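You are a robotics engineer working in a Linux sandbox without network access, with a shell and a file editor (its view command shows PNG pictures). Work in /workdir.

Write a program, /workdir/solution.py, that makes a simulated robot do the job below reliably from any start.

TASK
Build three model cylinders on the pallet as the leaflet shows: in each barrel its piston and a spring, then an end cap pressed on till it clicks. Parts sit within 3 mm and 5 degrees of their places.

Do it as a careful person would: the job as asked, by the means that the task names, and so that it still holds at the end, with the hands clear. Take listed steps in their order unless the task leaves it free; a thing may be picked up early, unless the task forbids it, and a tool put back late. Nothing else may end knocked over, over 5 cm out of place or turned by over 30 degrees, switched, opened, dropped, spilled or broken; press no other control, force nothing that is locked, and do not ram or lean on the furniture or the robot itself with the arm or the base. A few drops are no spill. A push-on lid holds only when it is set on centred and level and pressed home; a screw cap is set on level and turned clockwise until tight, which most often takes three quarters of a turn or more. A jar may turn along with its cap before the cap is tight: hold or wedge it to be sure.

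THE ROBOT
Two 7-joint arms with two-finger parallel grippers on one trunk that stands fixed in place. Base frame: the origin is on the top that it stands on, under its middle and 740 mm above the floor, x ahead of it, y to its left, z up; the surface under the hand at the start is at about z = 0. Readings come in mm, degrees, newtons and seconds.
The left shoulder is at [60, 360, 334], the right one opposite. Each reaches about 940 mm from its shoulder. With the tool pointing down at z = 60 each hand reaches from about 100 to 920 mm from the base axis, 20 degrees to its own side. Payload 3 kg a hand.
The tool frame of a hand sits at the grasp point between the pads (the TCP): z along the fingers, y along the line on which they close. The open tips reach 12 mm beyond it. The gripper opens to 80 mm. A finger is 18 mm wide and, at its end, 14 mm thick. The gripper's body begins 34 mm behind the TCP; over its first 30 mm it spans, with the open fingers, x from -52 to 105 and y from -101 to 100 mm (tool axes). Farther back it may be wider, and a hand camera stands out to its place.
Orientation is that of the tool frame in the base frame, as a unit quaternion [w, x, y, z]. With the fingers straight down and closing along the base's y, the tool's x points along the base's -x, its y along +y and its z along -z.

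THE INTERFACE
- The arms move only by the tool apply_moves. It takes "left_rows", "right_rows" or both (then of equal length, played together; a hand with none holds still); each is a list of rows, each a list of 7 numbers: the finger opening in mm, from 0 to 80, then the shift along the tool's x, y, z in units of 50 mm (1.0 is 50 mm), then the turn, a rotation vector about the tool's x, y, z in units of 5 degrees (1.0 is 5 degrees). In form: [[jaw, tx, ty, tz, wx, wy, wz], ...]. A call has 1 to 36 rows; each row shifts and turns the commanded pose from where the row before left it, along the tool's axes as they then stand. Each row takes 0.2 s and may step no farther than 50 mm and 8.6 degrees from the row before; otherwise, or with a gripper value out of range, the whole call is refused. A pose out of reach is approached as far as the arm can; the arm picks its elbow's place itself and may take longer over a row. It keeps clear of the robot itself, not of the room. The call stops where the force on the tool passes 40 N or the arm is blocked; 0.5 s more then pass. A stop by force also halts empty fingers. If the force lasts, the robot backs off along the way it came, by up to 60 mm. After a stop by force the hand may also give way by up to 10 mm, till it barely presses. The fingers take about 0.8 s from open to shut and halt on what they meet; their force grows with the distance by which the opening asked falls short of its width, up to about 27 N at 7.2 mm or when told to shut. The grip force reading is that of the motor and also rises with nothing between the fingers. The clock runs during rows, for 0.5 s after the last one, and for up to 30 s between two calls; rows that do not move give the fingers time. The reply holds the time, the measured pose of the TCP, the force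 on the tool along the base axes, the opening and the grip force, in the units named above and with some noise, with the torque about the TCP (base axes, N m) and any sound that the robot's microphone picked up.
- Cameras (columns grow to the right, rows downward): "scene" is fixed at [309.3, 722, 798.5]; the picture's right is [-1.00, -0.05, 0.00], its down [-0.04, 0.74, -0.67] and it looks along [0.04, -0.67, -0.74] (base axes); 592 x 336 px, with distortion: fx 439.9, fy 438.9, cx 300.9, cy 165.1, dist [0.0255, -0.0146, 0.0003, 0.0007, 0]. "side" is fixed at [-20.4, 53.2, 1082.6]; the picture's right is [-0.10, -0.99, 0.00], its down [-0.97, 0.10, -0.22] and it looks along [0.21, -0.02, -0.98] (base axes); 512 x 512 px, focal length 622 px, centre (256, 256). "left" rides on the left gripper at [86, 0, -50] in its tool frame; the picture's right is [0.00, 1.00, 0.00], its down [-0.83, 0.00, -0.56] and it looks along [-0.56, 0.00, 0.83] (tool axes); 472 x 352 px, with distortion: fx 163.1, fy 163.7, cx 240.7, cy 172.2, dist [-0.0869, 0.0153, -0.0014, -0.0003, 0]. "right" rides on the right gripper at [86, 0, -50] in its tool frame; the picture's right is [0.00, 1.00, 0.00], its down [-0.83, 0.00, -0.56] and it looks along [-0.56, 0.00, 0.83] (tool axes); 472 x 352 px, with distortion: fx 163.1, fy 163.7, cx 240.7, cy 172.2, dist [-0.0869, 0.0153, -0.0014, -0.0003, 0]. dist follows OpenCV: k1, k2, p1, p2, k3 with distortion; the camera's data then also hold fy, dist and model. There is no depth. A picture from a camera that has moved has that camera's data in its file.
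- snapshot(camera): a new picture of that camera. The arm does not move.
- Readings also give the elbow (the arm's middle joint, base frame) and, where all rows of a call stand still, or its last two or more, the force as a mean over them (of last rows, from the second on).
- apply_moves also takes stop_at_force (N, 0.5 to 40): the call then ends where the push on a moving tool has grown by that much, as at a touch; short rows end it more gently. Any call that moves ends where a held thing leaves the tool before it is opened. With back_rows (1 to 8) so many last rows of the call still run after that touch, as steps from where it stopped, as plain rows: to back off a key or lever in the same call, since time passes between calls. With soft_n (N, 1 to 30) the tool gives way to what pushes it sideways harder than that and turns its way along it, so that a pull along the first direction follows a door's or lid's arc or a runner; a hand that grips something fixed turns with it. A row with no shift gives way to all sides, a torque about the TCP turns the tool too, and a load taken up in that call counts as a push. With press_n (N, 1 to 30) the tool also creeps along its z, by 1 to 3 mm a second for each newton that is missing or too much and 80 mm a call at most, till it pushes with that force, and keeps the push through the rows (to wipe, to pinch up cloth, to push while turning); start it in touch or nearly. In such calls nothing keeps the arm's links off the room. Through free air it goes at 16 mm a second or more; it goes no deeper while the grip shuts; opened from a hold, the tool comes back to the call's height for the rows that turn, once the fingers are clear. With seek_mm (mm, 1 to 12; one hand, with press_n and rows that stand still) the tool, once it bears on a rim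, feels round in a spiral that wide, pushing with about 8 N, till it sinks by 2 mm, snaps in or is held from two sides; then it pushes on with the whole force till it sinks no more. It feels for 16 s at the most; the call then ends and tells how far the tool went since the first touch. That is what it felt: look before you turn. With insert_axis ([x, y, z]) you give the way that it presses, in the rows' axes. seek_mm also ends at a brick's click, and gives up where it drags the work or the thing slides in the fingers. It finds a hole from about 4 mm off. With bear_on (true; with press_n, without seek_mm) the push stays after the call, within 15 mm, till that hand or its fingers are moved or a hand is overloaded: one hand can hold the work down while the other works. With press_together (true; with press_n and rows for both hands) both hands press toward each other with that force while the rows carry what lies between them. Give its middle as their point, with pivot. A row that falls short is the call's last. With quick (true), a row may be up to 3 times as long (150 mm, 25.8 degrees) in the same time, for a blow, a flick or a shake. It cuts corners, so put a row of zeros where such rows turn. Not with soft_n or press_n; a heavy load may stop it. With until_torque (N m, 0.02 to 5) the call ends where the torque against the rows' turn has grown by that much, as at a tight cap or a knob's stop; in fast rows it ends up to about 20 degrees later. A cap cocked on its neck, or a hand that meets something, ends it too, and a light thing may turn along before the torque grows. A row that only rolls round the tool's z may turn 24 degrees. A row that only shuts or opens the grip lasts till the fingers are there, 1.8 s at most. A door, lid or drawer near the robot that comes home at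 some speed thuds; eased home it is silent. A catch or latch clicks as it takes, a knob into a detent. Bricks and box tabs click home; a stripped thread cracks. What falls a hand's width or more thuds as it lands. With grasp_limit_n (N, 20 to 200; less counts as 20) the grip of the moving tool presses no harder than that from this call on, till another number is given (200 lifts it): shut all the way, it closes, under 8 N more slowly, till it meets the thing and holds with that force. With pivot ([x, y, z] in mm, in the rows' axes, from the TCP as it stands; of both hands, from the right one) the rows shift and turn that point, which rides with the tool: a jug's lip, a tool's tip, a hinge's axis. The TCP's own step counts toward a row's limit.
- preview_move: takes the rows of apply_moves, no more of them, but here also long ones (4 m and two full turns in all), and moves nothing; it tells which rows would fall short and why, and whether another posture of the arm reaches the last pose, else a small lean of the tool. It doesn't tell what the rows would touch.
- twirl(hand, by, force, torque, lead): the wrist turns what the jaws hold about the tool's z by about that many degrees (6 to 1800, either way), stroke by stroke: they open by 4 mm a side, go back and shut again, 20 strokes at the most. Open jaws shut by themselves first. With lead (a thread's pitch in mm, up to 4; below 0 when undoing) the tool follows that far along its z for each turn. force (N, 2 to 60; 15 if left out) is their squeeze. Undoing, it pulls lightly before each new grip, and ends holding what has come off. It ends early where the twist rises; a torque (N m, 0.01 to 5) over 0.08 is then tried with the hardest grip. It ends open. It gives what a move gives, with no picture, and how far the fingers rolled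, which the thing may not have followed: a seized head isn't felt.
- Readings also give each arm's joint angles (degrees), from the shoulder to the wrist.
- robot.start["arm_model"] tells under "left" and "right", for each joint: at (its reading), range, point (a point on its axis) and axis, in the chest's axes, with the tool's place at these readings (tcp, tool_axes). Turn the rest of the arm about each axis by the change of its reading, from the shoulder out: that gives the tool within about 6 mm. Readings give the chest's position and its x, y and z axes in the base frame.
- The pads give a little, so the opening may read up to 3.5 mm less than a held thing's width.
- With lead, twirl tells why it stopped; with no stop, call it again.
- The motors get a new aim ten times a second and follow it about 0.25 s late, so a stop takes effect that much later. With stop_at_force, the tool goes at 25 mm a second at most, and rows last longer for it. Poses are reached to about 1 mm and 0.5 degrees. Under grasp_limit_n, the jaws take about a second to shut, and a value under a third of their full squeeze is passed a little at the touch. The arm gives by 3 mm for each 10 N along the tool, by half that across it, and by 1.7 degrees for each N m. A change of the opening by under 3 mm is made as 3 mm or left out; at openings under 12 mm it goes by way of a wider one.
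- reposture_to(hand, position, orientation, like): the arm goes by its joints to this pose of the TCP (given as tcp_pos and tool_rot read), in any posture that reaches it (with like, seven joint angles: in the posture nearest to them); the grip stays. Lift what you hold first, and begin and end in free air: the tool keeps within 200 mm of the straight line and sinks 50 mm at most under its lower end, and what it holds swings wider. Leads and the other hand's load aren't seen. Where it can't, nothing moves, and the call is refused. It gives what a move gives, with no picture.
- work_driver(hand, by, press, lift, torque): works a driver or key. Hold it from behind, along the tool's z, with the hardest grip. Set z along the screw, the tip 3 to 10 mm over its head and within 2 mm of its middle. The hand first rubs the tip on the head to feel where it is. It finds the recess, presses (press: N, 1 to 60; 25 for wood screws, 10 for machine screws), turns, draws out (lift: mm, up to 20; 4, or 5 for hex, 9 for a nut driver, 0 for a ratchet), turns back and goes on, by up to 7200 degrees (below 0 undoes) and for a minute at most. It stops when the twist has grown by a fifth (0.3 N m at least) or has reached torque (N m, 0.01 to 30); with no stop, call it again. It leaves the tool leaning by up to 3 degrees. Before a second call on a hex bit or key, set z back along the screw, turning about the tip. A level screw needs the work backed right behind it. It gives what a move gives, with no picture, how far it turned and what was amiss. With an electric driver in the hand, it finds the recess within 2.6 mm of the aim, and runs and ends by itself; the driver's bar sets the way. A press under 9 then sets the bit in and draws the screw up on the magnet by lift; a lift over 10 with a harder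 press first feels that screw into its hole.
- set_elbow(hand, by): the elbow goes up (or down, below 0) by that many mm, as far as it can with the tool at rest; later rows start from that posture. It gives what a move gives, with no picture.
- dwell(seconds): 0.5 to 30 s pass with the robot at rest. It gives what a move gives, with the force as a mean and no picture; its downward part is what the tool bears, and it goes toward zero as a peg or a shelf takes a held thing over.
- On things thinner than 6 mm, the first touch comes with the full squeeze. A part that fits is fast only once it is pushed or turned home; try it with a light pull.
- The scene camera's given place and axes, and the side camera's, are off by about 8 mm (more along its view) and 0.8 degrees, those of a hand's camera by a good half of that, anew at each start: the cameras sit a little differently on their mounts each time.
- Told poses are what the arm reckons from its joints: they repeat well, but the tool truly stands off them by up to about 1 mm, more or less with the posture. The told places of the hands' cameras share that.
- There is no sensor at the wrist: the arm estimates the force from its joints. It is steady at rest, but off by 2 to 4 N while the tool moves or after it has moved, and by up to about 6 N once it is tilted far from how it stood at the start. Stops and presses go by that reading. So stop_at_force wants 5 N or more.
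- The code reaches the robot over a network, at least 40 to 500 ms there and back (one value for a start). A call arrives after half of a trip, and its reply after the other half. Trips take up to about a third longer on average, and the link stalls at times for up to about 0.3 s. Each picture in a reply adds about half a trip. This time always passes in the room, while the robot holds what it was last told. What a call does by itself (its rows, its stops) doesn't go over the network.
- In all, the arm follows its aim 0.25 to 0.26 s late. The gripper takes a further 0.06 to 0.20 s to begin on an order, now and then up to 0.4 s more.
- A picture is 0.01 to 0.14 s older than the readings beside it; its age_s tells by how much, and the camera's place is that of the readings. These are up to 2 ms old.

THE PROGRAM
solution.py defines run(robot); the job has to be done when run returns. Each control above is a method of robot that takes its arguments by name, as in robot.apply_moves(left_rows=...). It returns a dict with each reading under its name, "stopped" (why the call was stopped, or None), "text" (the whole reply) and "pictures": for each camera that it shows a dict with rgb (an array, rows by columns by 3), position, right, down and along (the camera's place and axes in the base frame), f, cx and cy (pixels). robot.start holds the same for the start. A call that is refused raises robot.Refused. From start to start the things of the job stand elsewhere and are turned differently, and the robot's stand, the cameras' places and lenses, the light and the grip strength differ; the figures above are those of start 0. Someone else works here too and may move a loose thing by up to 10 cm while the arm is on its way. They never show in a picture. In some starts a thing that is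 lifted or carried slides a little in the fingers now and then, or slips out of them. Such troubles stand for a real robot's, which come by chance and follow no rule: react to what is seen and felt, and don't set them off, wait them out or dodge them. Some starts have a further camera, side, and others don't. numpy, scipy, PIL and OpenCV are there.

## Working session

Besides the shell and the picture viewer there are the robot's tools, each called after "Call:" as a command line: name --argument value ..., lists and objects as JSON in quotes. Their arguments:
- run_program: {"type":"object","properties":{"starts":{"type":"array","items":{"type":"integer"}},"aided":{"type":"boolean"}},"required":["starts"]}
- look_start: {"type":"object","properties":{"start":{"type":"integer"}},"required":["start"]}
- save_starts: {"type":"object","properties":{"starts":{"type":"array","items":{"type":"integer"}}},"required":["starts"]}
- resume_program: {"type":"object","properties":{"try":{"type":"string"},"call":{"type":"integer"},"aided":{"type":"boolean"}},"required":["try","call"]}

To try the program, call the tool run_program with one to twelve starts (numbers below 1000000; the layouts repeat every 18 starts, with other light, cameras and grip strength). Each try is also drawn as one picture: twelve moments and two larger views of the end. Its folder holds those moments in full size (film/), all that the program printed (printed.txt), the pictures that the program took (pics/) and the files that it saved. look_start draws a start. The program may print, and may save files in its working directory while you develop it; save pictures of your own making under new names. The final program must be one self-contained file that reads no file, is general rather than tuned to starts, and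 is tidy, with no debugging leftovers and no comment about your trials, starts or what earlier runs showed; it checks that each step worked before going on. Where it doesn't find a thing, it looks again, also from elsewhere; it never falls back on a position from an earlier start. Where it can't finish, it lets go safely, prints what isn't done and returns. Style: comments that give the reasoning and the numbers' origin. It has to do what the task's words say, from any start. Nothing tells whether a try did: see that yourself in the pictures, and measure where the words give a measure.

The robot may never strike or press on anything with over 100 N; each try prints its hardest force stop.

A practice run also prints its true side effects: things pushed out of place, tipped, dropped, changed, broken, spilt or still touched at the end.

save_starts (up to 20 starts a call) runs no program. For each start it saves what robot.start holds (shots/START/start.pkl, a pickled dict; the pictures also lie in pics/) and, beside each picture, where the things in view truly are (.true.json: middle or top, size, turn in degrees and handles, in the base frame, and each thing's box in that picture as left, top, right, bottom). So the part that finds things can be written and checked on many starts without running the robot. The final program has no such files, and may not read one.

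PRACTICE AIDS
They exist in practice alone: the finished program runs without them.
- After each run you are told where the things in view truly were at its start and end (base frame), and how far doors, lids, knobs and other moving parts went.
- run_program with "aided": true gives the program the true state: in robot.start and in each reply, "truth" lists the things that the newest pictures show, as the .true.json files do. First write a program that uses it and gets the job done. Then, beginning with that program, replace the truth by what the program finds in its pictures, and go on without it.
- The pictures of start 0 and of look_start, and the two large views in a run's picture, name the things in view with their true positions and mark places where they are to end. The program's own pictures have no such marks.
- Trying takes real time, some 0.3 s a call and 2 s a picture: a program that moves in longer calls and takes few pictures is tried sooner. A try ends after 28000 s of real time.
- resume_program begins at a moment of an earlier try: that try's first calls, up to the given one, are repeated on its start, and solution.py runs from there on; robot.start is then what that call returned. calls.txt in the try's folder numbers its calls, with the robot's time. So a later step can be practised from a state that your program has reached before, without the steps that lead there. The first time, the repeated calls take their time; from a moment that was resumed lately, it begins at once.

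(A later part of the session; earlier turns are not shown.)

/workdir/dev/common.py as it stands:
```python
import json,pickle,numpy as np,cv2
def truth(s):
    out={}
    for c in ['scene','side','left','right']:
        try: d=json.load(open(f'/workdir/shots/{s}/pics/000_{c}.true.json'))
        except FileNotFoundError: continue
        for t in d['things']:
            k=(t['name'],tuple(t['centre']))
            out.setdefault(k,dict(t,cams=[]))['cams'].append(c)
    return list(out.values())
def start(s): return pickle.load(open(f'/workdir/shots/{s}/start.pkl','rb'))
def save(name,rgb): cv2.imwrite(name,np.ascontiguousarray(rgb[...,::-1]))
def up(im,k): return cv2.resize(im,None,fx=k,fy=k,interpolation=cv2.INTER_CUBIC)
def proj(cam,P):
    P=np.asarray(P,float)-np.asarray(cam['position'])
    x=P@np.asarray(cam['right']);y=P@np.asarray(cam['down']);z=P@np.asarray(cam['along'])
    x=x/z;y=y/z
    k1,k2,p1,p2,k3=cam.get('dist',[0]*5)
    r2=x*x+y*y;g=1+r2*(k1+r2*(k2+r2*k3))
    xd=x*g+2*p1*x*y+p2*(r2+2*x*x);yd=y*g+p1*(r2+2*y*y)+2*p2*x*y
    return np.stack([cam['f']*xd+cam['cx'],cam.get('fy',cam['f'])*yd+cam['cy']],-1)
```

Call:
run_program --starts '[0]' --aided true

```text
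start 0: the program ran to its end; ended at 56 s after 55 calls; force stops 1, the hardest at 40 N; side effects: none; picture: runs/003_start0/film.png
truly, at the start (base frame, mm): red cylinder barrel middle [352.0, 194.0, 16.0], turned -28.0 degrees; brass rod piston middle [152.0, 79.0, 22.0], turned -88.0 degrees; return spring middle [456.0, -8.0, 9.0], turned -105.0 degrees; black cylinder barrel middle [287.0, -225.0, 16.0], turned 101.0 degrees; nylon rod piston middle [233.0, -152.0, 22.0], turned 80.0 degrees; return spring middle [273.0, 263.0, 9.0], turned 6.0 degrees; silver cylinder barrel middle [130.0, -97.0, 16.0], turned 4.0 degrees; brass rod piston middle [147.0, -180.0, 22.0], turned 136.0 degrees; return spring middle [415.0, -90.0, 9.0], turned -43.0 degrees; cylinder end cap middle [423.0, 274.0, 6.0], turned -162.0 degrees; cylinder end cap middle [352.0, 331.0, 6.0], turned 85.0 degrees; cylinder end cap middle [411.0, -269.0, 6.0], turned -165.0 degrees; leaflet middle [593.0, 108.0, 133.0], turned -93.0 degrees
truly, at the end (base frame, mm): red cylinder barrel middle [352.0, 194.0, 16.0], turned -28.0 degrees; brass rod piston middle [152.0, 79.0, 22.0], turned -88.0 degrees; return spring middle [456.0, -8.0, 9.0], turned -105.0 degrees; black cylinder barrel middle [287.0, -225.0, 16.0], turned 101.0 degrees; nylon rod piston middle [233.0, -152.0, 22.0], turned 80.0 degrees; return spring middle [273.0, 263.0, 9.0], turned 6.0 degrees; silver cylinder barrel middle [84.0, -47.0, 16.0], turned 8.0 degrees; brass rod piston middle [147.0, -180.0, 22.0], turned 136.0 degrees; return spring middle [415.0, -90.0, 9.0], turned -43.0 degrees; cylinder end cap middle [423.0, 274.0, 6.0], turned -162.0 degrees; cylinder end cap middle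 [352.0, 331.0, 6.0], turned 85.0 degrees; cylinder end cap middle [411.0, -269.0, 6.0], turned -165.0 degrees; build pallet middle [290.0, 30.0, 30.0], turned -90.0 degrees; leaflet middle [593.0, 108.0, 133.0], turned -93.0 degrees
30.] err [-13.7  67.7  -0.2] [ -0.24   0.   -48.16] F [-0.5, 0.5, -0.2] w 79.9 0.0 t 22.7 None [] []
go right [ 147. -180.   70.] err [-13.3  67.5  58. ] [-0.1   0.05 -0.  ] F [-0.5, 0.4, -0.8] w 79.9 0.0 t 24.2 None [] []
go right [ 147. -180.   45.] err [-12.4  66.4  80.9] [-0.51 -0.02  0.  ] F [-0.7, -0.3, -1.0] w 79.9 0.1 t 25.7 None [] []
go right [ 147. -180.  130.] err [-12.4  66.4  -4. ] [0. 0. 0.] F [-0.7, -0.3, -1.0] w 79.9 0.1 t 27.2 None [] []
go right [ 233. -152.  130.] err [ 0.4 -0.9  0.1] [0.23 0.34 0.46] F [-0.7, -0.8, -0.1] w 79.9 0.0 t 29.5 None [] []
go right [ 233. -152.   70.] err [-0.1  0.2  0. ] [-0.12 -0.11 -0.34] F [-1.1, -1.0, -0.2] w 79.9 0.0 t 31.1 None [] []
go right [ 233. -152.   45.] err [-0.1 -0.8 -0.2] [ 0.11  0.   -0.  ] F [-0.3, -0.6, 0.5] w 79.9 0.1 t 32.6 None [] []
go right [ 233. -152.  130.] err [0.  0.8 0.1] [ 0.   -0.11 -0.  ] F [0.3, -0.8, -0.1] w 79.9 0.1 t 34.5 None [] []
go right [ 287. -225.  130.] err [ 0.8 -0.3  0.6] [ 0.   -0.23  0.  ] F [0.3, -0.7, -0.3] w 79.9 0.1 t 36.0 None [] []
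go right [ 287. -225.   60.] err [-0.7  0.5 -0.8] [-0.11  0.11 -0.11] F [0.6, -0.5, 0.3] w 79.9 0.1 t 37.7 None [] []
go right [ 287. -225.   35.] err [ 0.6 -0.1  0.1] [-0.   -0.11  0.  ] F [0.7, -1.1, -0.4] w 79.9 0.1 t 39.2 None [] []
go right [ 287. -225.  130.] err [-0.6  0.1 -0.3] [ 0.11 -0.11  0.  ] F [-0.9, -1.4, -1.3] w 79.9 0.0 t 41.0 None [] []
go right [ 411. -269.  130.] err [ 0.6 -0.6  0.1] [-0.11  0.34  0.23] F [-0.7, 0.5, -0.6] w 79.9 0.0 t 43.1 None [] []
go right [ 411. -269.   35.] err [ 0.   0.7 -0.6] [ 0.   -0.23 -0.11] F [-0.6, -0.4, -0.6] w 79.9 0.0 t 44.9 None [] []
go right [ 411. -269.   10.] err [-0.2  0.   2.6] [ 0.11  0.   -0.  ] F [-0.3, 0.3, 0.9] w 79.9 0.0 t 46.6 stopped in row 1 (right hand): the force on the tool passed its limit at 40 N (the readings are from after the stop); the commanded pose is now the measured one [] []
go right [ 411. -269.  130.] err [-0.4  0.3  0.3] [-0.11 -0.11 -0.11] F [-0.8, -0.3, 0.1] w 79.9 0.0 t 48.5 None [] []
go right [415. -90. 130.] err [ 0.2 -0.1 -1.1] [-0.34  0.11  0.  ] F [0.2, -0.2, -0.3] w 79.9 0.0 t 50.3 None [] []
go right [415. -90.  40.] err [-0.2  0.1  0.3] [ 0.11  0.   -0.  ] F [0.7, -0.6, 1.5] w 79.9 0.0 t 52.2 None [] []
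go right [415. -90.  15.] err [ 0.9  0.4 -0.3] [0.   0.   0.11] F [0.4, -0.7, 0.0] w 79.9 0.0 t 53.8 None [] []
go right [415. -90. 130.] err [-0.3 -0.9  0.5] [ 0.11 -0.11  0.  ] F [-0.7, -1.1, -0.7] w 79.9 0.1 t 55.7 None [] []
```

```bash
cd /workdir/runs/003_start0; ls . pics film | head -60 | tr '\n' ' '; head -c 7000 printed.txt; head -8 calls.txt | cut -c1-300
```

```text
.: calls.txt film film.png log.pkl pics printed.txt solution.py  film: 00_0s.png 01_6s.png 02_11s.png 03_17s.png 04_23s.png 05_30s.png 06_30s.png 07_36s.png 08_43s.png 09_49s.png 10_54s.png 11_56s.png  pics: 000_left.json 000_left.png 000_right.json 000_right.png 000_scene.json 000_scene.png 000_side.json 000_side.png 002_right.json 002_right.png 004_right.json 004_right.png 007_right.json 007_right.png 009_right.json 009_right.png 011_right.json 011_right.png 013_right.json 013_right.png 017_right.json 017_right.png 020_right.json 020_right.png 022_right.json 022_right.png 026_right.json 026_right.png 028_right.json 028_right.png 030_right.json 030_right.png 034_right.json 034_right.png 036_right.json 036_right.png [{'name': 'red cylinder barrel', 'centre': [352.0, 194.0, 16.0], 'size': [36.0, 36.0, 32.0], 'yaw': -28.0, 'tilt': 0, 'foot_top_z': [0.0, 32.0]}, {'name': 'brass rod piston', 'centre': [152.0, 79.0, 22.0], 'size': [25.0, 25.0, 44.0], 'yaw': -88.0, 'tilt': 0, 'foot_top_z': [0.0, 44.0]}, {'name': 'return spring', 'centre': [456.0, -8.0, 9.0], 'size': [17.0, 17.0, 17.0], 'yaw': -105.0, 'tilt': 0, 'foot_top_z': [0.0, 17.0]}, {'name': 'black cylinder barrel', 'centre': [287.0, -225.0, 16.0], 'size': [36.0, 36.0, 32.0], 'yaw': 101.0, 'tilt': 0, 'foot_top_z': [0.0, 32.0]}, {'name': 'nylon rod piston'
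go right [ 400. -180.  360.] err [ 0.2  0.1 -0.1] [ 0.   -0.23 -0.11] F [0.0, 0.2, 0.2] w 79.9 0.0 t 1.3 None [] []
time: 1.3
left_tcp_pos: [570.0, 351.1, 302.3]
left_tool_rot: [0.0, 0.0, 1.0, 0.0]
left_force: [0.9, -1.5, 0.7]
left_moment: [0.12, 0.1, 0.03]
left_grip_width: 79.9
left_gripper_force: 0.0
left_joint angles: [0.7, -4.5, 0.3, 128.5, 0.0, 56.0, 0.9]
left_elbow: [118.1, 359.0, 655.9]
right_tcp_pos: [400.2, -179.9, 359.9]
right_tool_rot: [0.002, 0.001, 1.0, 0.0]
right_force: [0.0, 0.2, 0.2]
right_moment: [-0.08, 0.02, 0.0]
right_grip_width: 79.9
right_gripper_force: 0.0
right_joint angles: [18.8, -30.5, 8.2, 144.3, 4.5, 65.8, 24.1]
right_elbow: [-29.2, -378.0, 647.9]
right joints allow a turn about the tool's z of: [130.0, -290.0]
chest position: [0.1, 0.0, 333.9]
chest axes: [[1.0, -0.0001, 0.0], [0.0001, 1.0, 0.0], [0.0, 0.0, 1.0]]
['stopped', 'text', 'time', 'left_tcp_pos', 'left_tool_rot', 'left_force', 'left_moment', 'left_grip_width', 'left_gripper_force', 'left_joint angles', 'left_elbow', 'right_tcp_pos', 'right_tool_rot', 'right_force', 'right_moment', 'right_grip_width', 'right_gripper_force', 'right_joint angles', 'right_elbow', "right joints allow a turn about the tool's z of", 'chest position', 'chest axes', 'truth', 'pictures']
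taken
['stopped', 'text', 'taken', 'truth', 'pictures']
go right [380.  30. 300.] err [-1.2  0.  -0.3] [-0.23  0.   -0.11] F [-0.7, -0.8, -0.3] w 79.9 0.1 t 3.8 None [] []
go right [330.  30. 150.] err [-0.8  0.6  0.6] [0.34 0.11 0.46] F [0.5, -0.7, 0.4] w 79.9 0.1 t 5.8 None [] []
go right [330.  30. 150.] err [ 0.4 -0.3 -0.5] [-0.23  0.11 -0.11] F [1.1, -0.6, -0.2] w 79.9 0.0 t 7.4 None [] []
go right [290.  30. 120.] err [-0.1  0.7  0.6] [ 0.11  0.   -0.11] F [0.4, -1.0, 0.4] w 79.9 0.0 t 9.0 None [] []
go right [250.   0.  95.] err [ 0.1 -0.6 -0.5] [ 0.34  0.   -0.11] F [0.1, -0.7, 0.1] w 79.9 0.1 t 10.8 None [] []
go right [250.   0. 150.] err [-0.9  1.   0. ] [-0.23  0.   -0.11] F [0.5, -0.1, -0.4] w 79.9 0.0 t 12.6 None [] []
go right [130. -97. 130.] err [ 2.1 -1.1  0.4] [0.  0.  0.1] F [-0.2, -0.6, -0.6] w 79.9 0.0 t 15.2 None [] []
go right [130. -97.  60.] err [-0.8 -0.3  0.2] [-0.1   0.06  0.31] F [-0.5, -1.0, -0.4] w 79.9 0.1 t 16.9 None [] []
go right [130. -97.  35.] err [0.8 0.4 0.1] [-0.04  0.16 -0.16] F [0.0, -0.2, -0.2] w 79.9 0.2 t 19.3 None [] []
go right [130. -97. 130.] err [-0.8 -0.9 -0.7] [ 0.2  -0.11 -0.  ] F [0.3, -0.7, -0.5] w 79.9 0.0 t 21.2 None [] []
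go right [ 147. -180.  130.] err [-13.7  67.7  -0.2] [ -0.24   0.   -48.16] F [-0.5, 0.5, -0.2] w 79.9 0.0 t 22.7 None [] []
go right [ 147. -180.   70.] err [-13.3  67.5  58. ] [-0.1   0.05 -0.  ] F [-0.5, 0.4, -0.8] w 79.9 0.0 t 24.2 None [] []
go right [ 147. -180.   45.] err [-12.4  66.4  80.9] [-0.51 -0.02  0.  ] F [-0.7, -0.3, -1.0] w 79.9 0.1 t 25.7 None [] []
go right [ 147. -180.  130.] err [-12.4  66.4  -4. ] [0. 0. 0.] F [-0.7, -0.3, -1.0] w 79.9 0.1 t 27.2 None [] []
go right [ 233. -152.  130.] err [ 0.4 -0.9  0.1] [0.23 0.34 0.46] F [-0.7, -0.8, -0.1] w 79.9 0.0 t 29.5 None [] []
go right [ 233. -152.   70.] err [-0.1  0.2  0. ] [-0.12 -0.11 -0.34] F [-1.1, -1.0, -0.2] w 79.9 0.0 t 31.1 None [] []
go right [ 233. -152.   45.] err [-0.1 -0.8 -0.2] [ 0.11  0.   -0.  ] F [-0.3, -0.6, 0.5] w 79.9 0.1 t 32.6 None [] []
go right [ 233. -152.  130.] err [0.  0.8 0.1] [ 0.   -0.11 -0.  ] F [0.3, -0.8, -0.1] w 79.9 0.1 t 34.5 None [] []
go right [ 287. -225.  130.] err [ 0.8 -0.3  0.6] [ 0.   -0.23  0.  ] F [0.3, -0.7, -0.3] w 79.9 0.1 t 36.0 None [] []
go right [ 287. -225.   60.] err [-0.7  0.5 -0.8] [-0.11  0.11 -0.11] F [0.6, -0.5, 0.3] w 79.9 0.1 t 37.7 None [] []
go right [ 287. -225.   35.] err [ 0.6 -0.1  0.1] [-0.   -0.11  0.  ] F [0.7, -1.1, -0.4] w 79.9 0.1 t 39.2 None [] []
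go right [ 287. -225.  130.] err [-0.6  0.1 -0.3] [ 0.11 -0.11  0.  ] F [-0.9, -1.4, -1.3] w 79.9 0.0 t 41.0 None [] []
go right [ 411. -269.  130.] err [ 0.6 -0.6  0.1] [-0.11  0.34  0.23] F [-0.7, 0.5, -0.6] w 79.9 0.0 t 43.1 None [] []
go right [ 411. -269.   35.] err [ 0.   0.7 -0.6] [ 0.   -0.23 -0.11] F [-0.6, -0.4, -0.6] w 79.9 0.0 t 44.9 None [] []
go right [ 411. -269.   10.] err [-0.2  0.   2.6] [ 0.11  0.   -0.  ] F [-0.3, 0.3, 0.9] w 79.9 0.0 t 46.6 stopped in row 1 (right hand): the force on the tool passed its limit at 40 N (the readings are from after the stop); the commanded pose is now the measured one [] []
go right [ 411. -269.  130.] err [-0.4  0.3  0.3] [-0.11 -0.11 -0.11] F [-0.8, -0.3, 0.1] w 79.9 0.0 t 48.5 None [] []
go right [415. -90. 130.] err [ 0.2 -0.1 -1.1] [-0.34  0.11  0.  ] F [0.2, -0.2, -0.3] w 79.9 0.0 t 50.3 None [] []
go right [415. -90.  40.] err [-0.2  0.1  0.3] [ 0.11  0.   -0.  ] F [0.7, -0.6, 1.5] w 79.9 0.0 t 52.2 None [] []
go right [415. -90.  15.] err [ 0.9  0.4 -0.3] [0.   0.   0.11] F [0.4, -0.7, 0.0] w 79.9 0.0 t 53.8 None [] []
go right [415. -90. 130.] err [-0.3 -0.9  0.5] [ 0.11 -0.11  0.  ] F [-0.7, -1.1, -0.7] w 79.9 0.1 t 55.7 None [] []
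1 1.3 s apply_moves
2 1.6 s snapshot
3 3.8 s apply_moves
4 4.1 s snapshot
5 5.8 s apply_moves
6 6.2 s snapshot
7 7.4 s apply_moves
8 7.7 s snapshot
```

View /workdir/runs/003_start0/film.png

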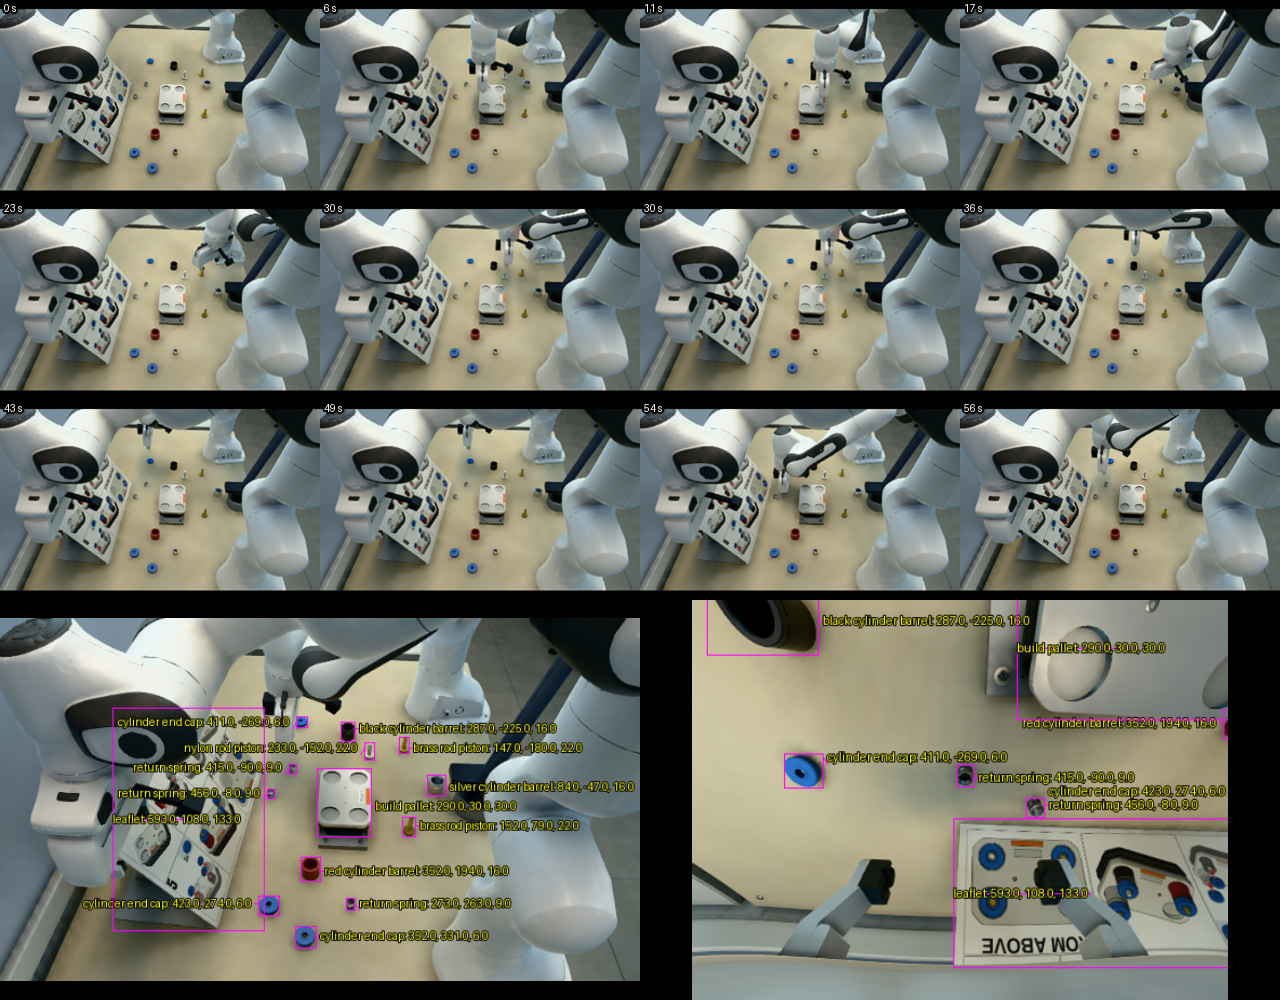

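```bash
cd /workdir/dev; python3 -c "
from common import *
L=pickle.load(open('../runs/003_start0/log.pkl','rb'))
print(L[0][2]['taken'])
ims=[l[2]['pictures'][l[1]]['rgb'] for l in L]
print(len(ims))
sel=[0,1,2,4,5,6,7,8,12,13,14,16,17,19,22,23]
save('../view/a.png',np.vstack([np.hstack([ims[i] for i in sel[r*4:r*4+4]]) for r in range(4)]))
"
```

```text
24
```

View /workdir/view/a.png

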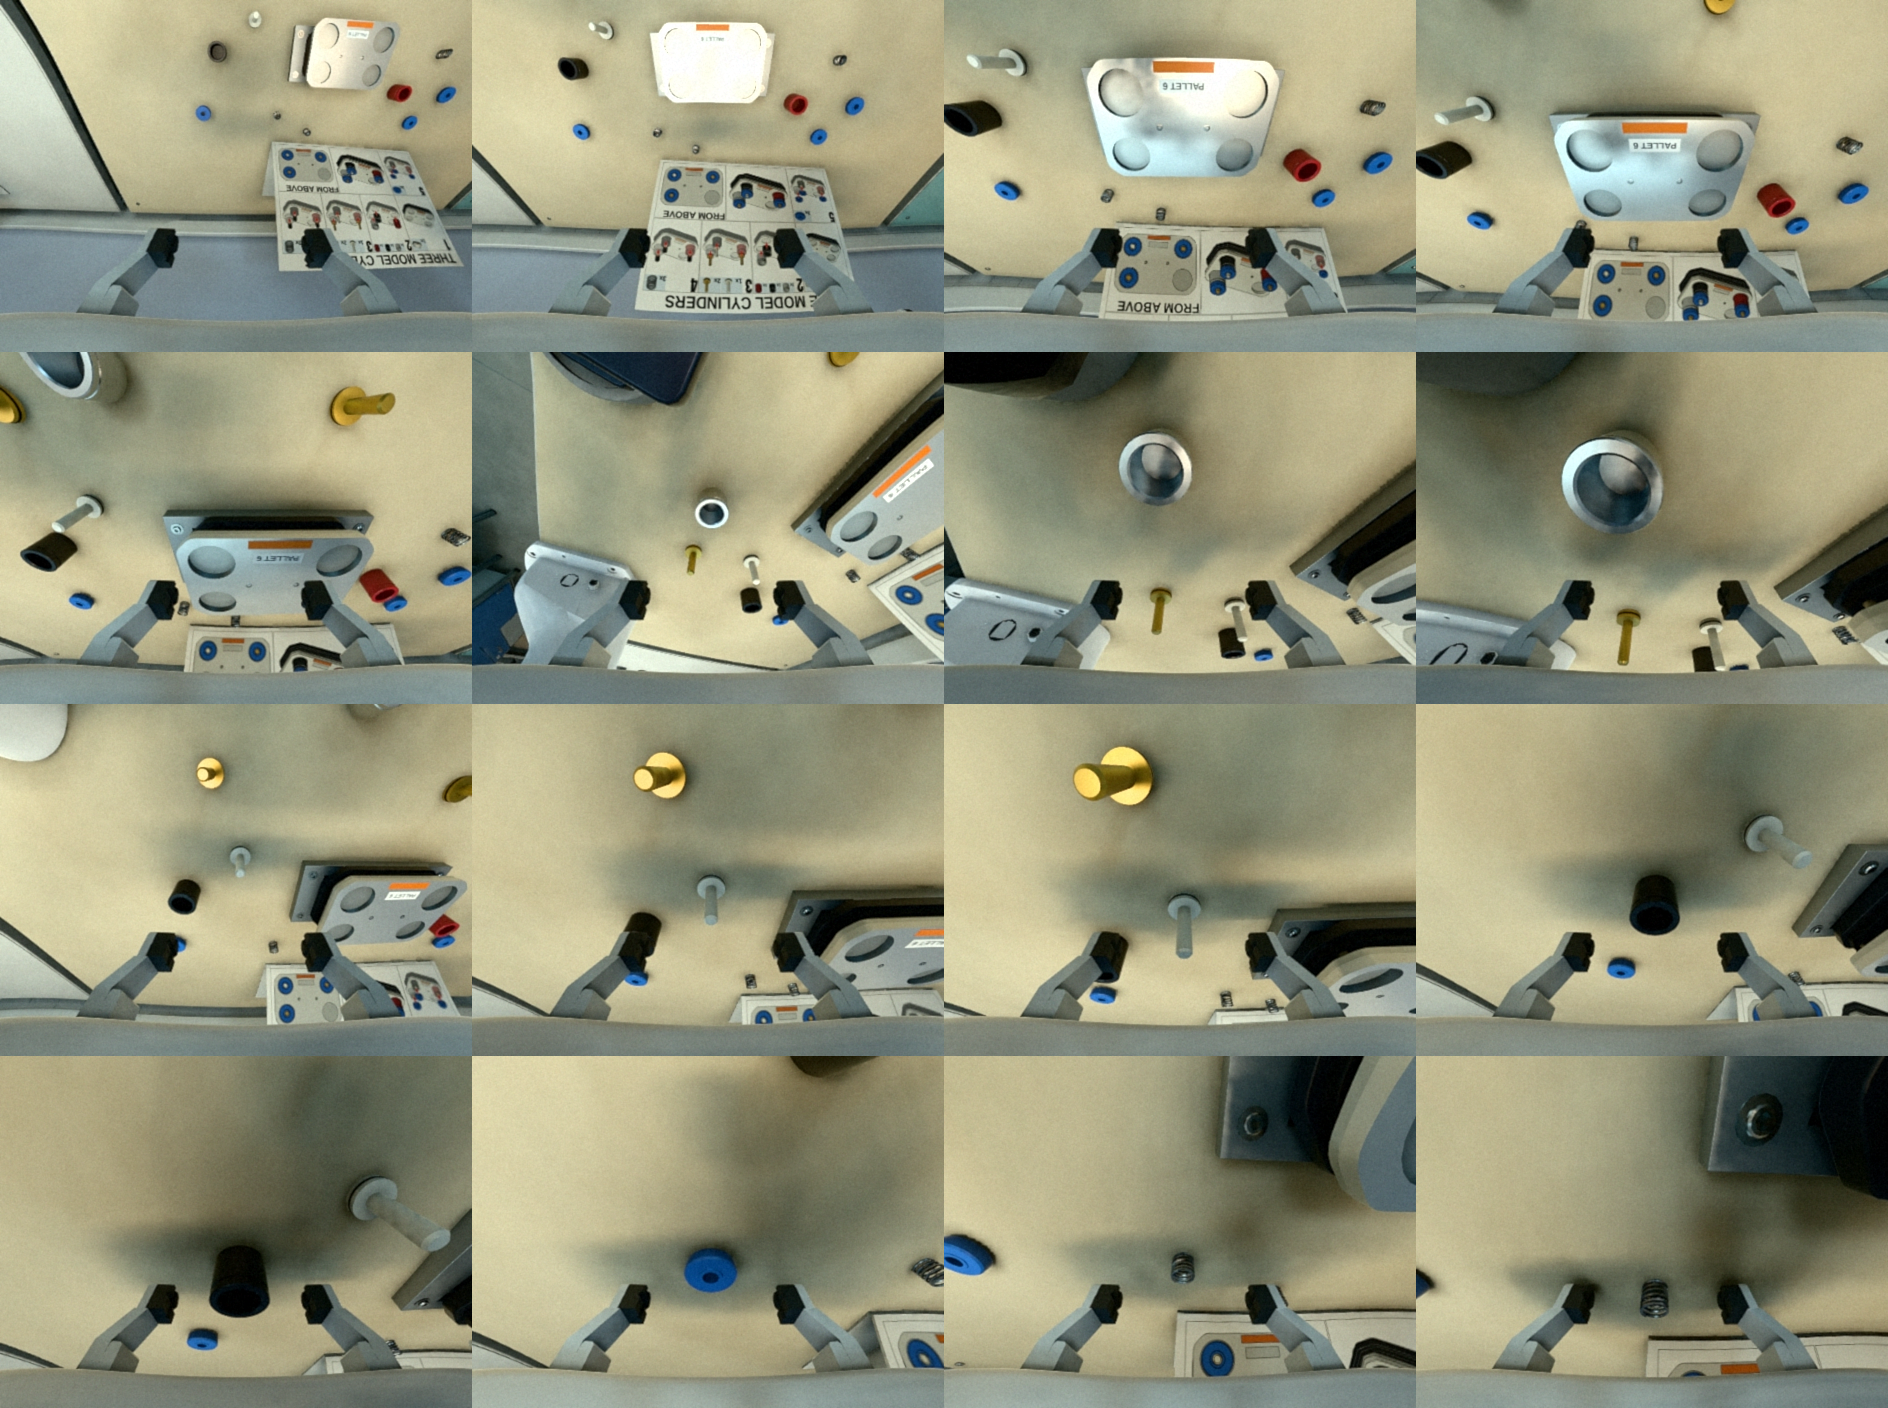

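```bash
cd /workdir; cat > dev/xlib.py <<'E'
import numpy as np, cv2, pickle, time
from scipy.spatial.transform import Rotation as Rot
def q2R(q): return Rot.from_quat([q[1],q[2],q[3],q[0]]).as_matrix()
def R2q(R):
    q=Rot.from_matrix(R).as_quat(); return [q[3],q[0],q[1],q[2]]
DOWN=np.diag([-1.,1,-1])
def down(yaw=0,tilt=0):
    return Rot.from_euler('z',yaw,degrees=True).as_matrix()@DOWN@Rot.from_euler('y',tilt,degrees=True).as_matrix()
LOG=[]
class X:
    def __init__(s,robot):
        s.r=robot;s.last=robot.start;s.jaw={h:min(80,robot.start[h+'_grip_width']+.1) for h in('left','right')}
        s.cmd={h:s.pose(h) for h in s.jaw}
    def pose(s,h): return np.array(s.last[h+'_tcp_pos']),q2R(s.last[h+'_tool_rot'])
    def rows(s,h,p,R,step=40,turn=8,frm=None):
        p0,R0=frm or s.cmd[h]; w=Rot.from_matrix(R0.T@R).as_rotvec()
        n=max(1,int(np.ceil(max(np.linalg.norm(p-p0)/step,np.degrees(np.linalg.norm(w))/turn))))
        rows=[];Rc=R0
        for i in range(n):
            rows.append([float(s.jaw[h])]+(Rc.T@(p-p0)/n/50).tolist()+(np.degrees(w)/n/5).tolist());Rc=Rc@Rot.from_rotvec(w/n).as_matrix()
        return rows
    def go(s,h,p,R=None,step=40,turn=8,jaw=None,hold=0,**kw):
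        if jaw is not None: s.jaw[h]=jaw
        if R is None: R=s.cmd[h][1]
        p=np.array(p,float)
        rows=s.rows(h,p,R,step,turn)+[[float(s.jaw[h]),0,0,0,0,0,0]]*hold
        for i in range(0,len(rows),36):
            s.last=s.r.apply_moves(**{h+'_rows':rows[i:i+36]},**kw)
            if s.last['stopped']: break
        p1,R1=s.pose(h);L=s.last
        s.cmd[h]=(p,R)
        if L['stopped'] or np.linalg.norm(p1-p)>6 or 'press_n' in kw: s.cmd[h]=(p1,R1)
        print('go',h[0],np.round(p,1),'err',np.round(p1-p,2),np.round(np.degrees(Rot.from_matrix(R1@R.T).as_rotvec()),2),'F',L[h+'_force'],'w',L[h+'_grip_width'],L[h+'_gripper_force'],'t',L['time'],L['stopped'] or '',extra(L))
        return L
    def rel(s,h,d,**kw): return s.go(h,s.cmd[h][0]+d,**kw)
    def grip(s,h,jaw,**kw):
        s.jaw[h]=jaw
        s.last=L=s.r.apply_moves(**{h+'_rows':[[float(jaw),0,0,0,0,0,0]]},**kw)
        print('grip',h,jaw,L[h+'_tcp_pos'],'F',L[h+'_force'],'w',L[h+'_grip_width'],L[h+'_gripper_force'],'t',L['time'],L['stopped'] or '',extra(L))
        return L
    def snap(s,c,tag=''):
        L=s.r.snapshot(camera=c);s.truth=L.get('truth')
        LOG.append((tag,c,{k:v for k,v in L.items() if k!='arm_model'},{k:v for k,v in s.last.items() if k not in('pictures','arm_model','truth')}))
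        return L
    def find(s,name,near=None):
        T=[t for t in s.last['truth'] if name in t['name']]
        if near is not None: T.sort(key=lambda t:np.linalg.norm(np.array(t['centre'][:2])-near[:2]))
        return np.array(T[0]['centre'])
def extra(L): return [l for l in L['text'].split('\n') if not l.startswith(('left_','right_','time','chest','right joints','left joints'))] or ''
def dump(): pickle.dump(LOG,open('log.pkl','wb'))
E
cat dev/xlib.py > solution.py; cat >> solution.py <<'E'
def run(robot):
    x=X(robot)
    h='right'
    x.go('left',[330,330,330],down())
    x.go(h,[330,-180,330],down())
    x.go(h,[290,30,100],down(),jaw=0)
    x.go(h,[290,30,100],hold=3)
    x.go(h,[290,30,72]); x.go(h,[290,30,55],stop_at_force=5); x.rel(h,[0,0,0],hold=3); x.snap(h,'top');x.go(h,[290,30,100])
    x.go(h,[300,-120,100]);x.go(h,[300,-120,22]);x.go(h,[300,-120,5],stop_at_force=5); x.rel(h,[0,0,0],hold=3);x.snap(h,'table');x.go(h,[300,-120,120],jaw=60)
    # left camera looks level toward -y
    RL=down(-90,0)
    x.go('left',[330,150,330],RL)
    for name,near,z in [('black',None,36),('nylon',None,44),('spring',np.array([415,-90]),20),('cap',np.array([411,-269]),19)]:
        c=x.find(name,near); x.go(h,[c[0],c[1],120],down(),jaw=60); x.go(h,[c[0],c[1],70]);x.snap(h,'pre');c=x.find(name,c)
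        x.go(h,[c[0],c[1],70]);x.go(h,[c[0],c[1],z],hold=2); x.grip(h,0); x.snap(h,'held'); x.go(h,[c[0],c[1],150]); x.snap(h,'held')
        x.go(h,[330,-100,300])
        x.go(h,[330,-10,330],down(90,-40)); x.snap('left','show');print([t for t in x.truth if name in t['name']])
        x.go(h,[330,-10,330],down(90,-75)); x.snap('left','show')
        x.go(h,[330,-100,300],down())
        x.go(h,[c[0],c[1],150]);x.go(h,[c[0],c[1],z+10]);x.go(h,[c[0],c[1],z-1],stop_at_force=6);x.grip(h,60);x.go(h,[c[0],c[1],120])
    dump()
E
python3 - <<'E'
import sys; sys.path.insert(0,'/workdir/dev')
from xlib import *
for a in [(90,-40),(90,-75),(-90,0),(-90,-50),(0,30)]:
    R=down(*a); print(a,'x',R[:,0].round(2),'z',R[:,2].round(2),'camlook',(R@[-.56,0,.83]).round(2),'campos',(R@[86,0,-50]).round())
E
```

```text
(90, -40) x [-0.   -0.77 -0.64] z [ 0.    0.64 -0.77] camlook [ 0.    0.96 -0.28] campos [ -0. -98. -17.]
(90, -75) x [-0.   -0.26 -0.97] z [ 0.    0.97 -0.26] camlook [0.   0.95 0.33] campos [ -0. -71. -70.]
(-90, 0) x [-0.  1.  0.] z [ 0.  0. -1.] camlook [ 0.   -0.56 -0.83] campos [-0. 86. 50.]
(-90, -50) x [-0.    0.64 -0.77] z [ 0.   -0.77 -0.64] camlook [ 0.  -1.  -0.1] campos [ -0.  94. -34.]
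(0, 30) x [-0.87  0.    0.5 ] z [-0.5   0.   -0.87] camlook [ 0.07  0.   -1.  ] campos [-49.   0.  86.]
```

```bash
cd /workdir; python3 - <<'E'
s=open('solution.py').read()
s=s.replace("x.go('left',[330,150,330],RL)","x.go('left',[330,90,360],RL)").replace("x.go('left',[330,330,330],down())","x.go('left',[330,330,360],down())")
s=s.replace("x.go(h,[330,-10,330],down(90,-40)); x.snap","x.go(h,[330,-100,280],down(90,-90)); x.go(h,[330,110,290],down(90,-90)); x.snap")
s=s.replace("x.go(h,[330,-10,330],down(90,-75)); x.snap('left','show')","x.go(h,[330,160,280],down(90,-90)); x.snap('left','show'); x.go(h,[330,-100,280],down(90,-90))")
open('solution.py','w').write(s)
E
```

```text
(no output)
```

Call:
run_program --starts '[0]' --aided true

```text
start 0: the program ran to its end; ended at 162 s after 104 calls; force stops 1, the hardest at 40 N; side effects: none; picture: runs/004_start0/film.png
truly, at the start (base frame, mm): red cylinder barrel middle [352.0, 194.0, 16.0], turned -28.0 degrees; brass rod piston middle [152.0, 79.0, 22.0], turned -88.0 degrees; return spring middle [456.0, -8.0, 9.0], turned -105.0 degrees; black cylinder barrel middle [287.0, -225.0, 16.0], turned 101.0 degrees; nylon rod piston middle [233.0, -152.0, 22.0], turned 80.0 degrees; return spring middle [273.0, 263.0, 9.0], turned 6.0 degrees; silver cylinder barrel middle [130.0, -97.0, 16.0], turned 4.0 degrees; brass rod piston middle [147.0, -180.0, 22.0], turned 136.0 degrees; return spring middle [415.0, -90.0, 9.0], turned -43.0 degrees; cylinder end cap middle [423.0, 274.0, 6.0], turned -162.0 degrees; cylinder end cap middle [352.0, 331.0, 6.0], turned 85.0 degrees; cylinder end cap middle [411.0, -269.0, 6.0], turned -165.0 degrees; leaflet middle [593.0, 108.0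, 133.0], turned -93.0 degrees
truly, at the end (base frame, mm): red cylinder barrel middle [352.0, 194.0, 16.0], turned -28.0 degrees; brass rod piston middle [152.0, 79.0, 22.0], turned -88.0 degrees; return spring middle [456.0, -8.0, 9.0], turned -105.0 degrees; black cylinder barrel middle [287.0, -224.0, 16.0], turned 105.0 degrees; nylon rod piston middle [232.0, -151.0, 22.0], turned 78.0 degrees; return spring middle [273.0, 263.0, 9.0], turned 6.0 degrees; silver cylinder barrel middle [130.0, -97.0, 16.0], turned 4.0 degrees; brass rod piston middle [147.0, -180.0, 22.0], turned 136.0 degrees; return spring middle [415.0, -90.0, 9.0], turned -1.0 degrees; cylinder end cap middle [423.0, 274.0, 6.0], turned -162.0 degrees; cylinder end cap middle [352.0, 331.0, 6.0], turned 85.0 degrees; cylinder end cap middle [411.0, -268.0, 6.0], turned -165.0 degrees; build pallet middle [290.0, 30.0, 30.0], turned -90.0 degrees; leaflet middle [593.0, 108.0, 133.0], turned -93.0 degrees
ps so far: 1, the hardest at 40 N']
go r [ 411. -269.  150.] err [-0.3  1.6 -0.2] [-0.11  0.11  0.  ] F [0.1, -1.6, -1.2] w 34.3 26.5 t 136.4  ['stops so far: 1, the hardest at 40 N']
go r [ 330. -100.  300.] err [0.1 0.7 0.1] [-0.11  0.    0.  ] F [-1.0, -0.2, -0.4] w 34.3 26.8 t 139.1  ['stops so far: 1, the hardest at 40 N']
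go r [ 330. -100.  280.] err [0.6 1.1 0.7] [ 0.   -0.11 -0.11] F [-0.8, -0.7, -0.2] w 34.3 27.2 t 142.8  ['stops so far: 1, the hardest at 40 N']
go r [330. 110. 290.] err [0.  1.4 0.4] [-0.11 -0.11  0.  ] F [-1.5, -1.0, -0.2] w 34.3 27.2 t 144.8  ['stops so far: 1, the hardest at 40 N']
[{'name': 'cylinder end cap', 'centre': [423.0, 274.0, 6.0], 'size': [36.0, 36.0, 12.0], 'yaw': -162.0, 'tilt': 0, 'foot_top_z': [0.0, 12.0]}, {'name': 'cylinder end cap', 'centre': [352.0, 331.0, 6.0], 'size': [36.0, 36.0, 12.0], 'yaw': 85.0, 'tilt': 0, 'foot_top_z': [0.0, 12.0]}, {'name': 'cylinder end cap', 'centre': [330.0, 124.0, 290.0], 'size': [36.0, 36.0, 12.0], 'yaw': -1.0, 'tilt': 90, 'foot_top_z': [267.0, 312.0]}]
go r [330. 160. 280.] err [-0.3  1.4  0.2] [ 0. -0.  0.] F [-2.4, -0.9, 0.9] w 34.3 27.4 t 146.6  ['stops so far: 1, the hardest at 40 N']
go r [ 330. -100.  280.] err [0.1 1.8 0.4] [-0.17 -0.06  0.06] F [-0.9, -0.2, -0.7] w 34.3 26.6 t 149.3  ['stops so far: 1, the hardest at 40 N']
go r [ 330. -100.  300.] err [ 0.   1.3 -0.1] [-0.11  0.23 -0.11] F [0.9, -0.7, 0.2] w 34.3 27.7 t 153.1  ['stops so far: 1, the hardest at 40 N']
go r [ 411. -269.  150.] err [-0.3  2.1  0.6] [0.   0.23 0.  ] F [-0.1, 0.1, 0.2] w 34.3 26.8 t 155.3  ['stops so far: 1, the hardest at 40 N']
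go r [ 411. -269.   29.] err [-0.1  1.3  0.1] [0.   0.23 0.  ] F [-0.7, 0.0, -0.5] w 34.3 27.0 t 157.0  ['stops so far: 1, the hardest at 40 N']
go r [ 411. -269.   18.] err [0.8 1.3 1. ] [0.   0.11 0.  ] F [-1.0, -1.0, 1.7] w 34.3 27.1 t 158.6 stopped in row 1 (right hand): the force on the tool changed by as much as was asked; the commanded pose now lies on the row's line, as far along as the tool got ['stops so far: 1, the hardest at 40 N', "stopped in row 1 (right hand): the force on the tool changed by as much as was asked; the commanded pose now lies on the row's line, as far along as the tool got"]
grip right 60 [411.8, -267.7, 18.9] F [-1.0, -0.7, 0.8] w 60.5 0.0 t 160.2  ['stops so far: 1, the hardest at 40 N']
go r [ 411. -269.  120.] err [-1.3 -0.3  0.1] [ 0.11  0.   -0.  ] F [-1.5, 0.3, 0.1] w 60.5 0.0 t 161.6  ['stops so far: 1, the hardest at 40 N']
```

```bash
cd /workdir/dev; grep -v "^\[{" ../runs/004_start0/printed.txt | head -48 | sed "s/\['stops so far[^]]*\]//" | cut -c1-230; python3 -c "
from common import *
L=pickle.load(open('../runs/004_start0/log.pkl','rb'))
ims=[l[2]['pictures'][l[1]]['rgb'] for l in L]
print([l[0] for l in L])
def crop(i,u,v,k=5,w=46): return up(ims[i][v-w:v+w,u-w:u+w],k)
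rows=[]
for j in range(4):
    b=2+5*j
    rows.append(np.hstack([crop(b+2,240,235),cv2.resize(ims[b+3][:,60:412],(460,460)),cv2.resize(ims[b+4][:,60:412],(460,460))]))
save('../view/a.png',np.vstack(rows))
"
```

```text
go l [330. 330. 360.] err [-0.5  0.7 -0.9] [ 0.   -0.23  0.  ] F [1.9, 0.1, 0.9] w 79.9 0.0 t 2.1  
go r [ 330. -180.  330.] err [-0.3  0.   0.1] [ 0.   -0.23  0.  ] F [0.3, -0.8, -0.4] w 79.9 0.0 t 3.9  
go r [290.  30. 100.] err [-0.5 -0.1 -0.1] [-0.46  0.11 -0.23] F [0.6, -0.5, -0.3] w 0.0 21.4 t 6.4  
go r [290.  30. 100.] err [-0.1 -0.1 -0.1] [-0.11  0.11 -0.11] F [0.9, -0.1, -0.2] w 0.0 21.4 t 8.0  
go r [290.  30.  72.] err [-0.4 -0.3  0.7] [-0.23  0.11 -0.11] F [0.0, -1.0, 0.8] w 0.0 21.5 t 9.1  
go r [290.  30.  55.] err [ 0.4  0.1 10.5] [ 0.    0.   -0.11] F [-0.1, -0.9, -0.9] w 0.0 0.0 t 10.5 stopped in row 1 (right hand): the force on the tool passed its limit at 40 N (the readings are from after the stop); the command
go r [290.4  30.1  65.5] err [-0.1  0.   0.1] [0. 0. 0.] F [-0.2, -0.8, -0.8] w 0.0 0.1 t 12.1  
go r [290.  30. 100.] err [-0.1 -0.3 -1.1] [0. 0. 0.] F [0.2, 0.1, 0.7] w 0.0 0.0 t 13.5  
go r [ 300. -120.  100.] err [-0.3  0.3 -0.4] [ 0.23  0.11 -0.  ] F [0.0, 0.0, -1.1] w 0.0 0.1 t 15.2  
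go r [ 300. -120.   22.] err [0.7 0.4 0.2] [-0.11  0.11 -0.11] F [-0.4, -0.3, -0.2] w 0.0 0.1 t 16.4  
go r [ 300. -120.    5.] err [ 0.1  0.1 13.4] [ 0.23 -0.    0.  ] F [0.2, -0.2, 0.1] w 0.0 0.2 t 17.7 stopped in row 1 (right hand): the force on the tool changed by as much as was asked; the commanded pose now lies on the row's l
go r [ 300.1 -119.9   18.4] err [0.1 0.  0.2] [-0.11  0.   -0.  ] F [0.0, -0.3, 0.7] w 0.0 0.1 t 19.4  
go r [ 300. -120.  120.] err [-0.3  0.9 -0.3] [-0.34  0.12 -0.11] F [0.4, -0.2, -0.2] w 59.8 0.1 t 21.4  
go l [330.  90. 360.] err [ 0.5 -0.3 -0.8] [ 0.16  0.   -0.  ] F [1.3, 1.8, 0.8] w 79.9 0.0 t 24.6  
go r [ 287. -225.  120.] err [-0.6  0.2  0. ] [-0.11  0.   -0.11] F [-0.3, 0.1, -0.7] w 59.8 0.1 t 26.6  
go r [ 287. -225.   70.] err [-0.2  0.   0.6] [-0.23  0.11 -0.11] F [-0.2, 0.9, -0.5] w 59.8 0.0 t 27.8  
go r [ 287. -225.   70.] err [-0.1  0.   0.8] [-0.23  0.11 -0.11] F [-0.4, 0.8, -0.6] w 59.8 0.1 t 29.3  
go r [ 287. -225.   36.] err [0.  0.7 0.9] [-0.23  0.11 -0.11] F [0.7, -0.7, 0.6] w 59.8 0.0 t 30.6  
grip right 0 [287.1, -224.5, 36.9] F [0.8, -0.6, 0.8] w 34.6 27.4 t 32.1  
go r [ 287. -225.  150.] err [0.  0.8 1. ] [-0.23  0.11 -0.11] F [-0.9, -0.8, -0.3] w 34.6 27.5 t 34.0  
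go r [ 330. -100.  300.] err [-0.1  1.7  0.7] [-0.23  0.11 -0.11] F [0.5, -0.2, -0.8] w 34.6 26.9 t 36.2  
go r [ 330. -100.  280.] err [0.3 1.7 0.1] [-0.29  0.06  0.17] F [-0.9, -0.5, -0.4] w 34.6 26.9 t 40.1  
go r [330. 110. 290.] err [ 0.   1.6 -0.6] [-0.34  0.   -0.11] F [-0.8, -0.7, -0.3] w 34.6 26.8 t 42.1  
go r [330. 160. 280.] err [-0.5  1.9 -0.6] [-0.23  0.    0.  ] F [-1.1, -1.5, 0.3] w 34.3 27.6 t 43.8  
go r [ 330. -100.  280.] err [-0.6  2.   0.6] [-0.29  0.06  0.06] F [-1.3, -0.4, -0.2] w 34.3 26.9 t 46.5  
go r [ 330. -100.  300.] err [-0.3  1.4  0.1] [-0.11  0.34 -0.23] F [-1.1, 0.2, 0.1] w 34.3 27.1 t 50.4  
go r [ 287. -225.  150.] err [-0.1  1.2  0.8] [-0.23  0.    0.  ] F [-0.5, -0.6, -0.6] w 34.3 27.5 t 52.6  
go r [ 287. -225.   46.] err [0.4 0.9 0.8] [-0.34 -0.11  0.11] F [-0.2, -0.7, -0.1] w 34.3 26.1 t 54.0  
go r [ 287. -225.   35.] err [0.5 0.8 1.9] [-0.34 -0.11  0.11] F [-0.5, -0.8, 0.8] w 34.3 27.0 t 55.6 stopped in row 1 (right hand): the force on the tool changed by as much as was asked; the commanded pose now lies on the row's l
grip right 60 [287.5, -224.2, 36.9] F [-0.4, -0.8, 0.1] w 60.2 0.1 t 57.1  
go r [ 287. -225.  120.] err [-0.5 -0.1  0.3] [0.11 0.   0.  ] F [0.2, -0.7, -0.4] w 60.2 0.1 t 58.5  
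go r [ 233. -152.  120.] err [-0.9  0.1  0.4] [ 0.    0.11 -0.23] F [0.4, -0.4, 0.9] w 60.2 0.0 t 60.0  
go r [ 233. -152.   70.] err [-0.4  0.2 -0.3] [ 0.11  0.34 -0.11] F [0.0, -0.1, 0.8] w 60.2 0.0 t 61.1  
go r [ 233. -152.   70.] err [-0.3  0.  -0.1] [ 0.11  0.23 -0.11] F [-0.1, 0.0, 0.6] w 60.2 0.0 t 62.6  
go r [ 233. -152.   44.] err [-0.3  0.2 -0.1] [ 0.11  0.23 -0.11] F [-1.3, -1.6, -0.1] w 60.2 0.0 t 64.0  
grip right 0 [232.7, -151.8, 43.9] F [-1.2, -1.5, 0.1] w 8.9 26.8 t 65.6  
go r [ 233. -152.  150.] err [-0.2 -0.3  0.2] [ 0.11  0.23 -0.11] F [0.0, -0.7, -1.4] w 8.9 27.3 t 67.5  
go r [ 330. -100.  300.] err [ 0.5 -0.8  0. ] [ 0.11  0.34 -0.11] F [0.1, -0.3, -0.2] w 8.9 27.0 t 69.8  
go r [ 330. -100.  280.] err [ 0.4 -0.9  0.2] [ 0.   -0.   -0.46] F [-1.7, -0.5, -0.3] w 8.9 27.1 t 73.7  
go r [330. 110. 290.] err [ 0.7  0.2 -0.1] [ 0.    0.11 -0.11] F [-0.4, -1.1, -0.8] w 8.9 26.7 t 75.7  
go r [330. 160. 280.] err [ 0.5 -0.1  0.8] [ 0.06  0.06 -0.17] F [-0.4, -1.4, -0.1] w 8.9 26.7 t 77.5  
go r [ 330. -100.  280.] err [-0.7 -0.2  0.4] [ 0.    0.11 -0.11] F [-0.4, -0.6, -0.8] w 8.9 27.4 t 80.3  
go r [ 330. -100.  300.] err [ 0.4 -0.3  0.2] [0.11 0.   0.  ] F [0.4, -0.2, 0.0] w 8.9 26.5 t 84.2  
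go r [ 233. -152.  150.] err [-0.8  0.  -0.2] [ 0.11 -0.11 -0.11] F [-2.2, -1.3, -0.1] w 8.9 26.8 t 86.2  
go r [ 233. -152.   54.] err [-0.3  0.3  0.3] [0.11 0.   0.  ] F [-0.1, -0.9, -0.3] w 8.9 27.4 t 87.7  
go r [ 233. -152.   43.] err [-0.3  0.1  1.2] [0. 0. 0.] F [0.2, 0.3, 0.8] w 8.9 26.8 t 89.3 stopped in row 1 (right hand): the force on the tool changed by as much as was asked; the commanded pose now lies on the row's line, as f
grip right 60 [232.7, -151.9, 44.2] F [0.1, 0.2, 0.8] w 60.0 0.0 t 90.9  
go r [ 233. -152.  120.] err [ 0.3  0.1 -0.5] [0.11 0.   0.  ] F [0.5, 0.1, -0.8] w 60.0 0.1 t 92.2  
['top', 'table', 'pre', 'held', 'held', 'show', 'show', 'pre', 'held', 'held', 'show', 'show', 'pre', 'held', 'held', 'show', 'show', 'pre', 'held', 'held', 'show', 'show']
```

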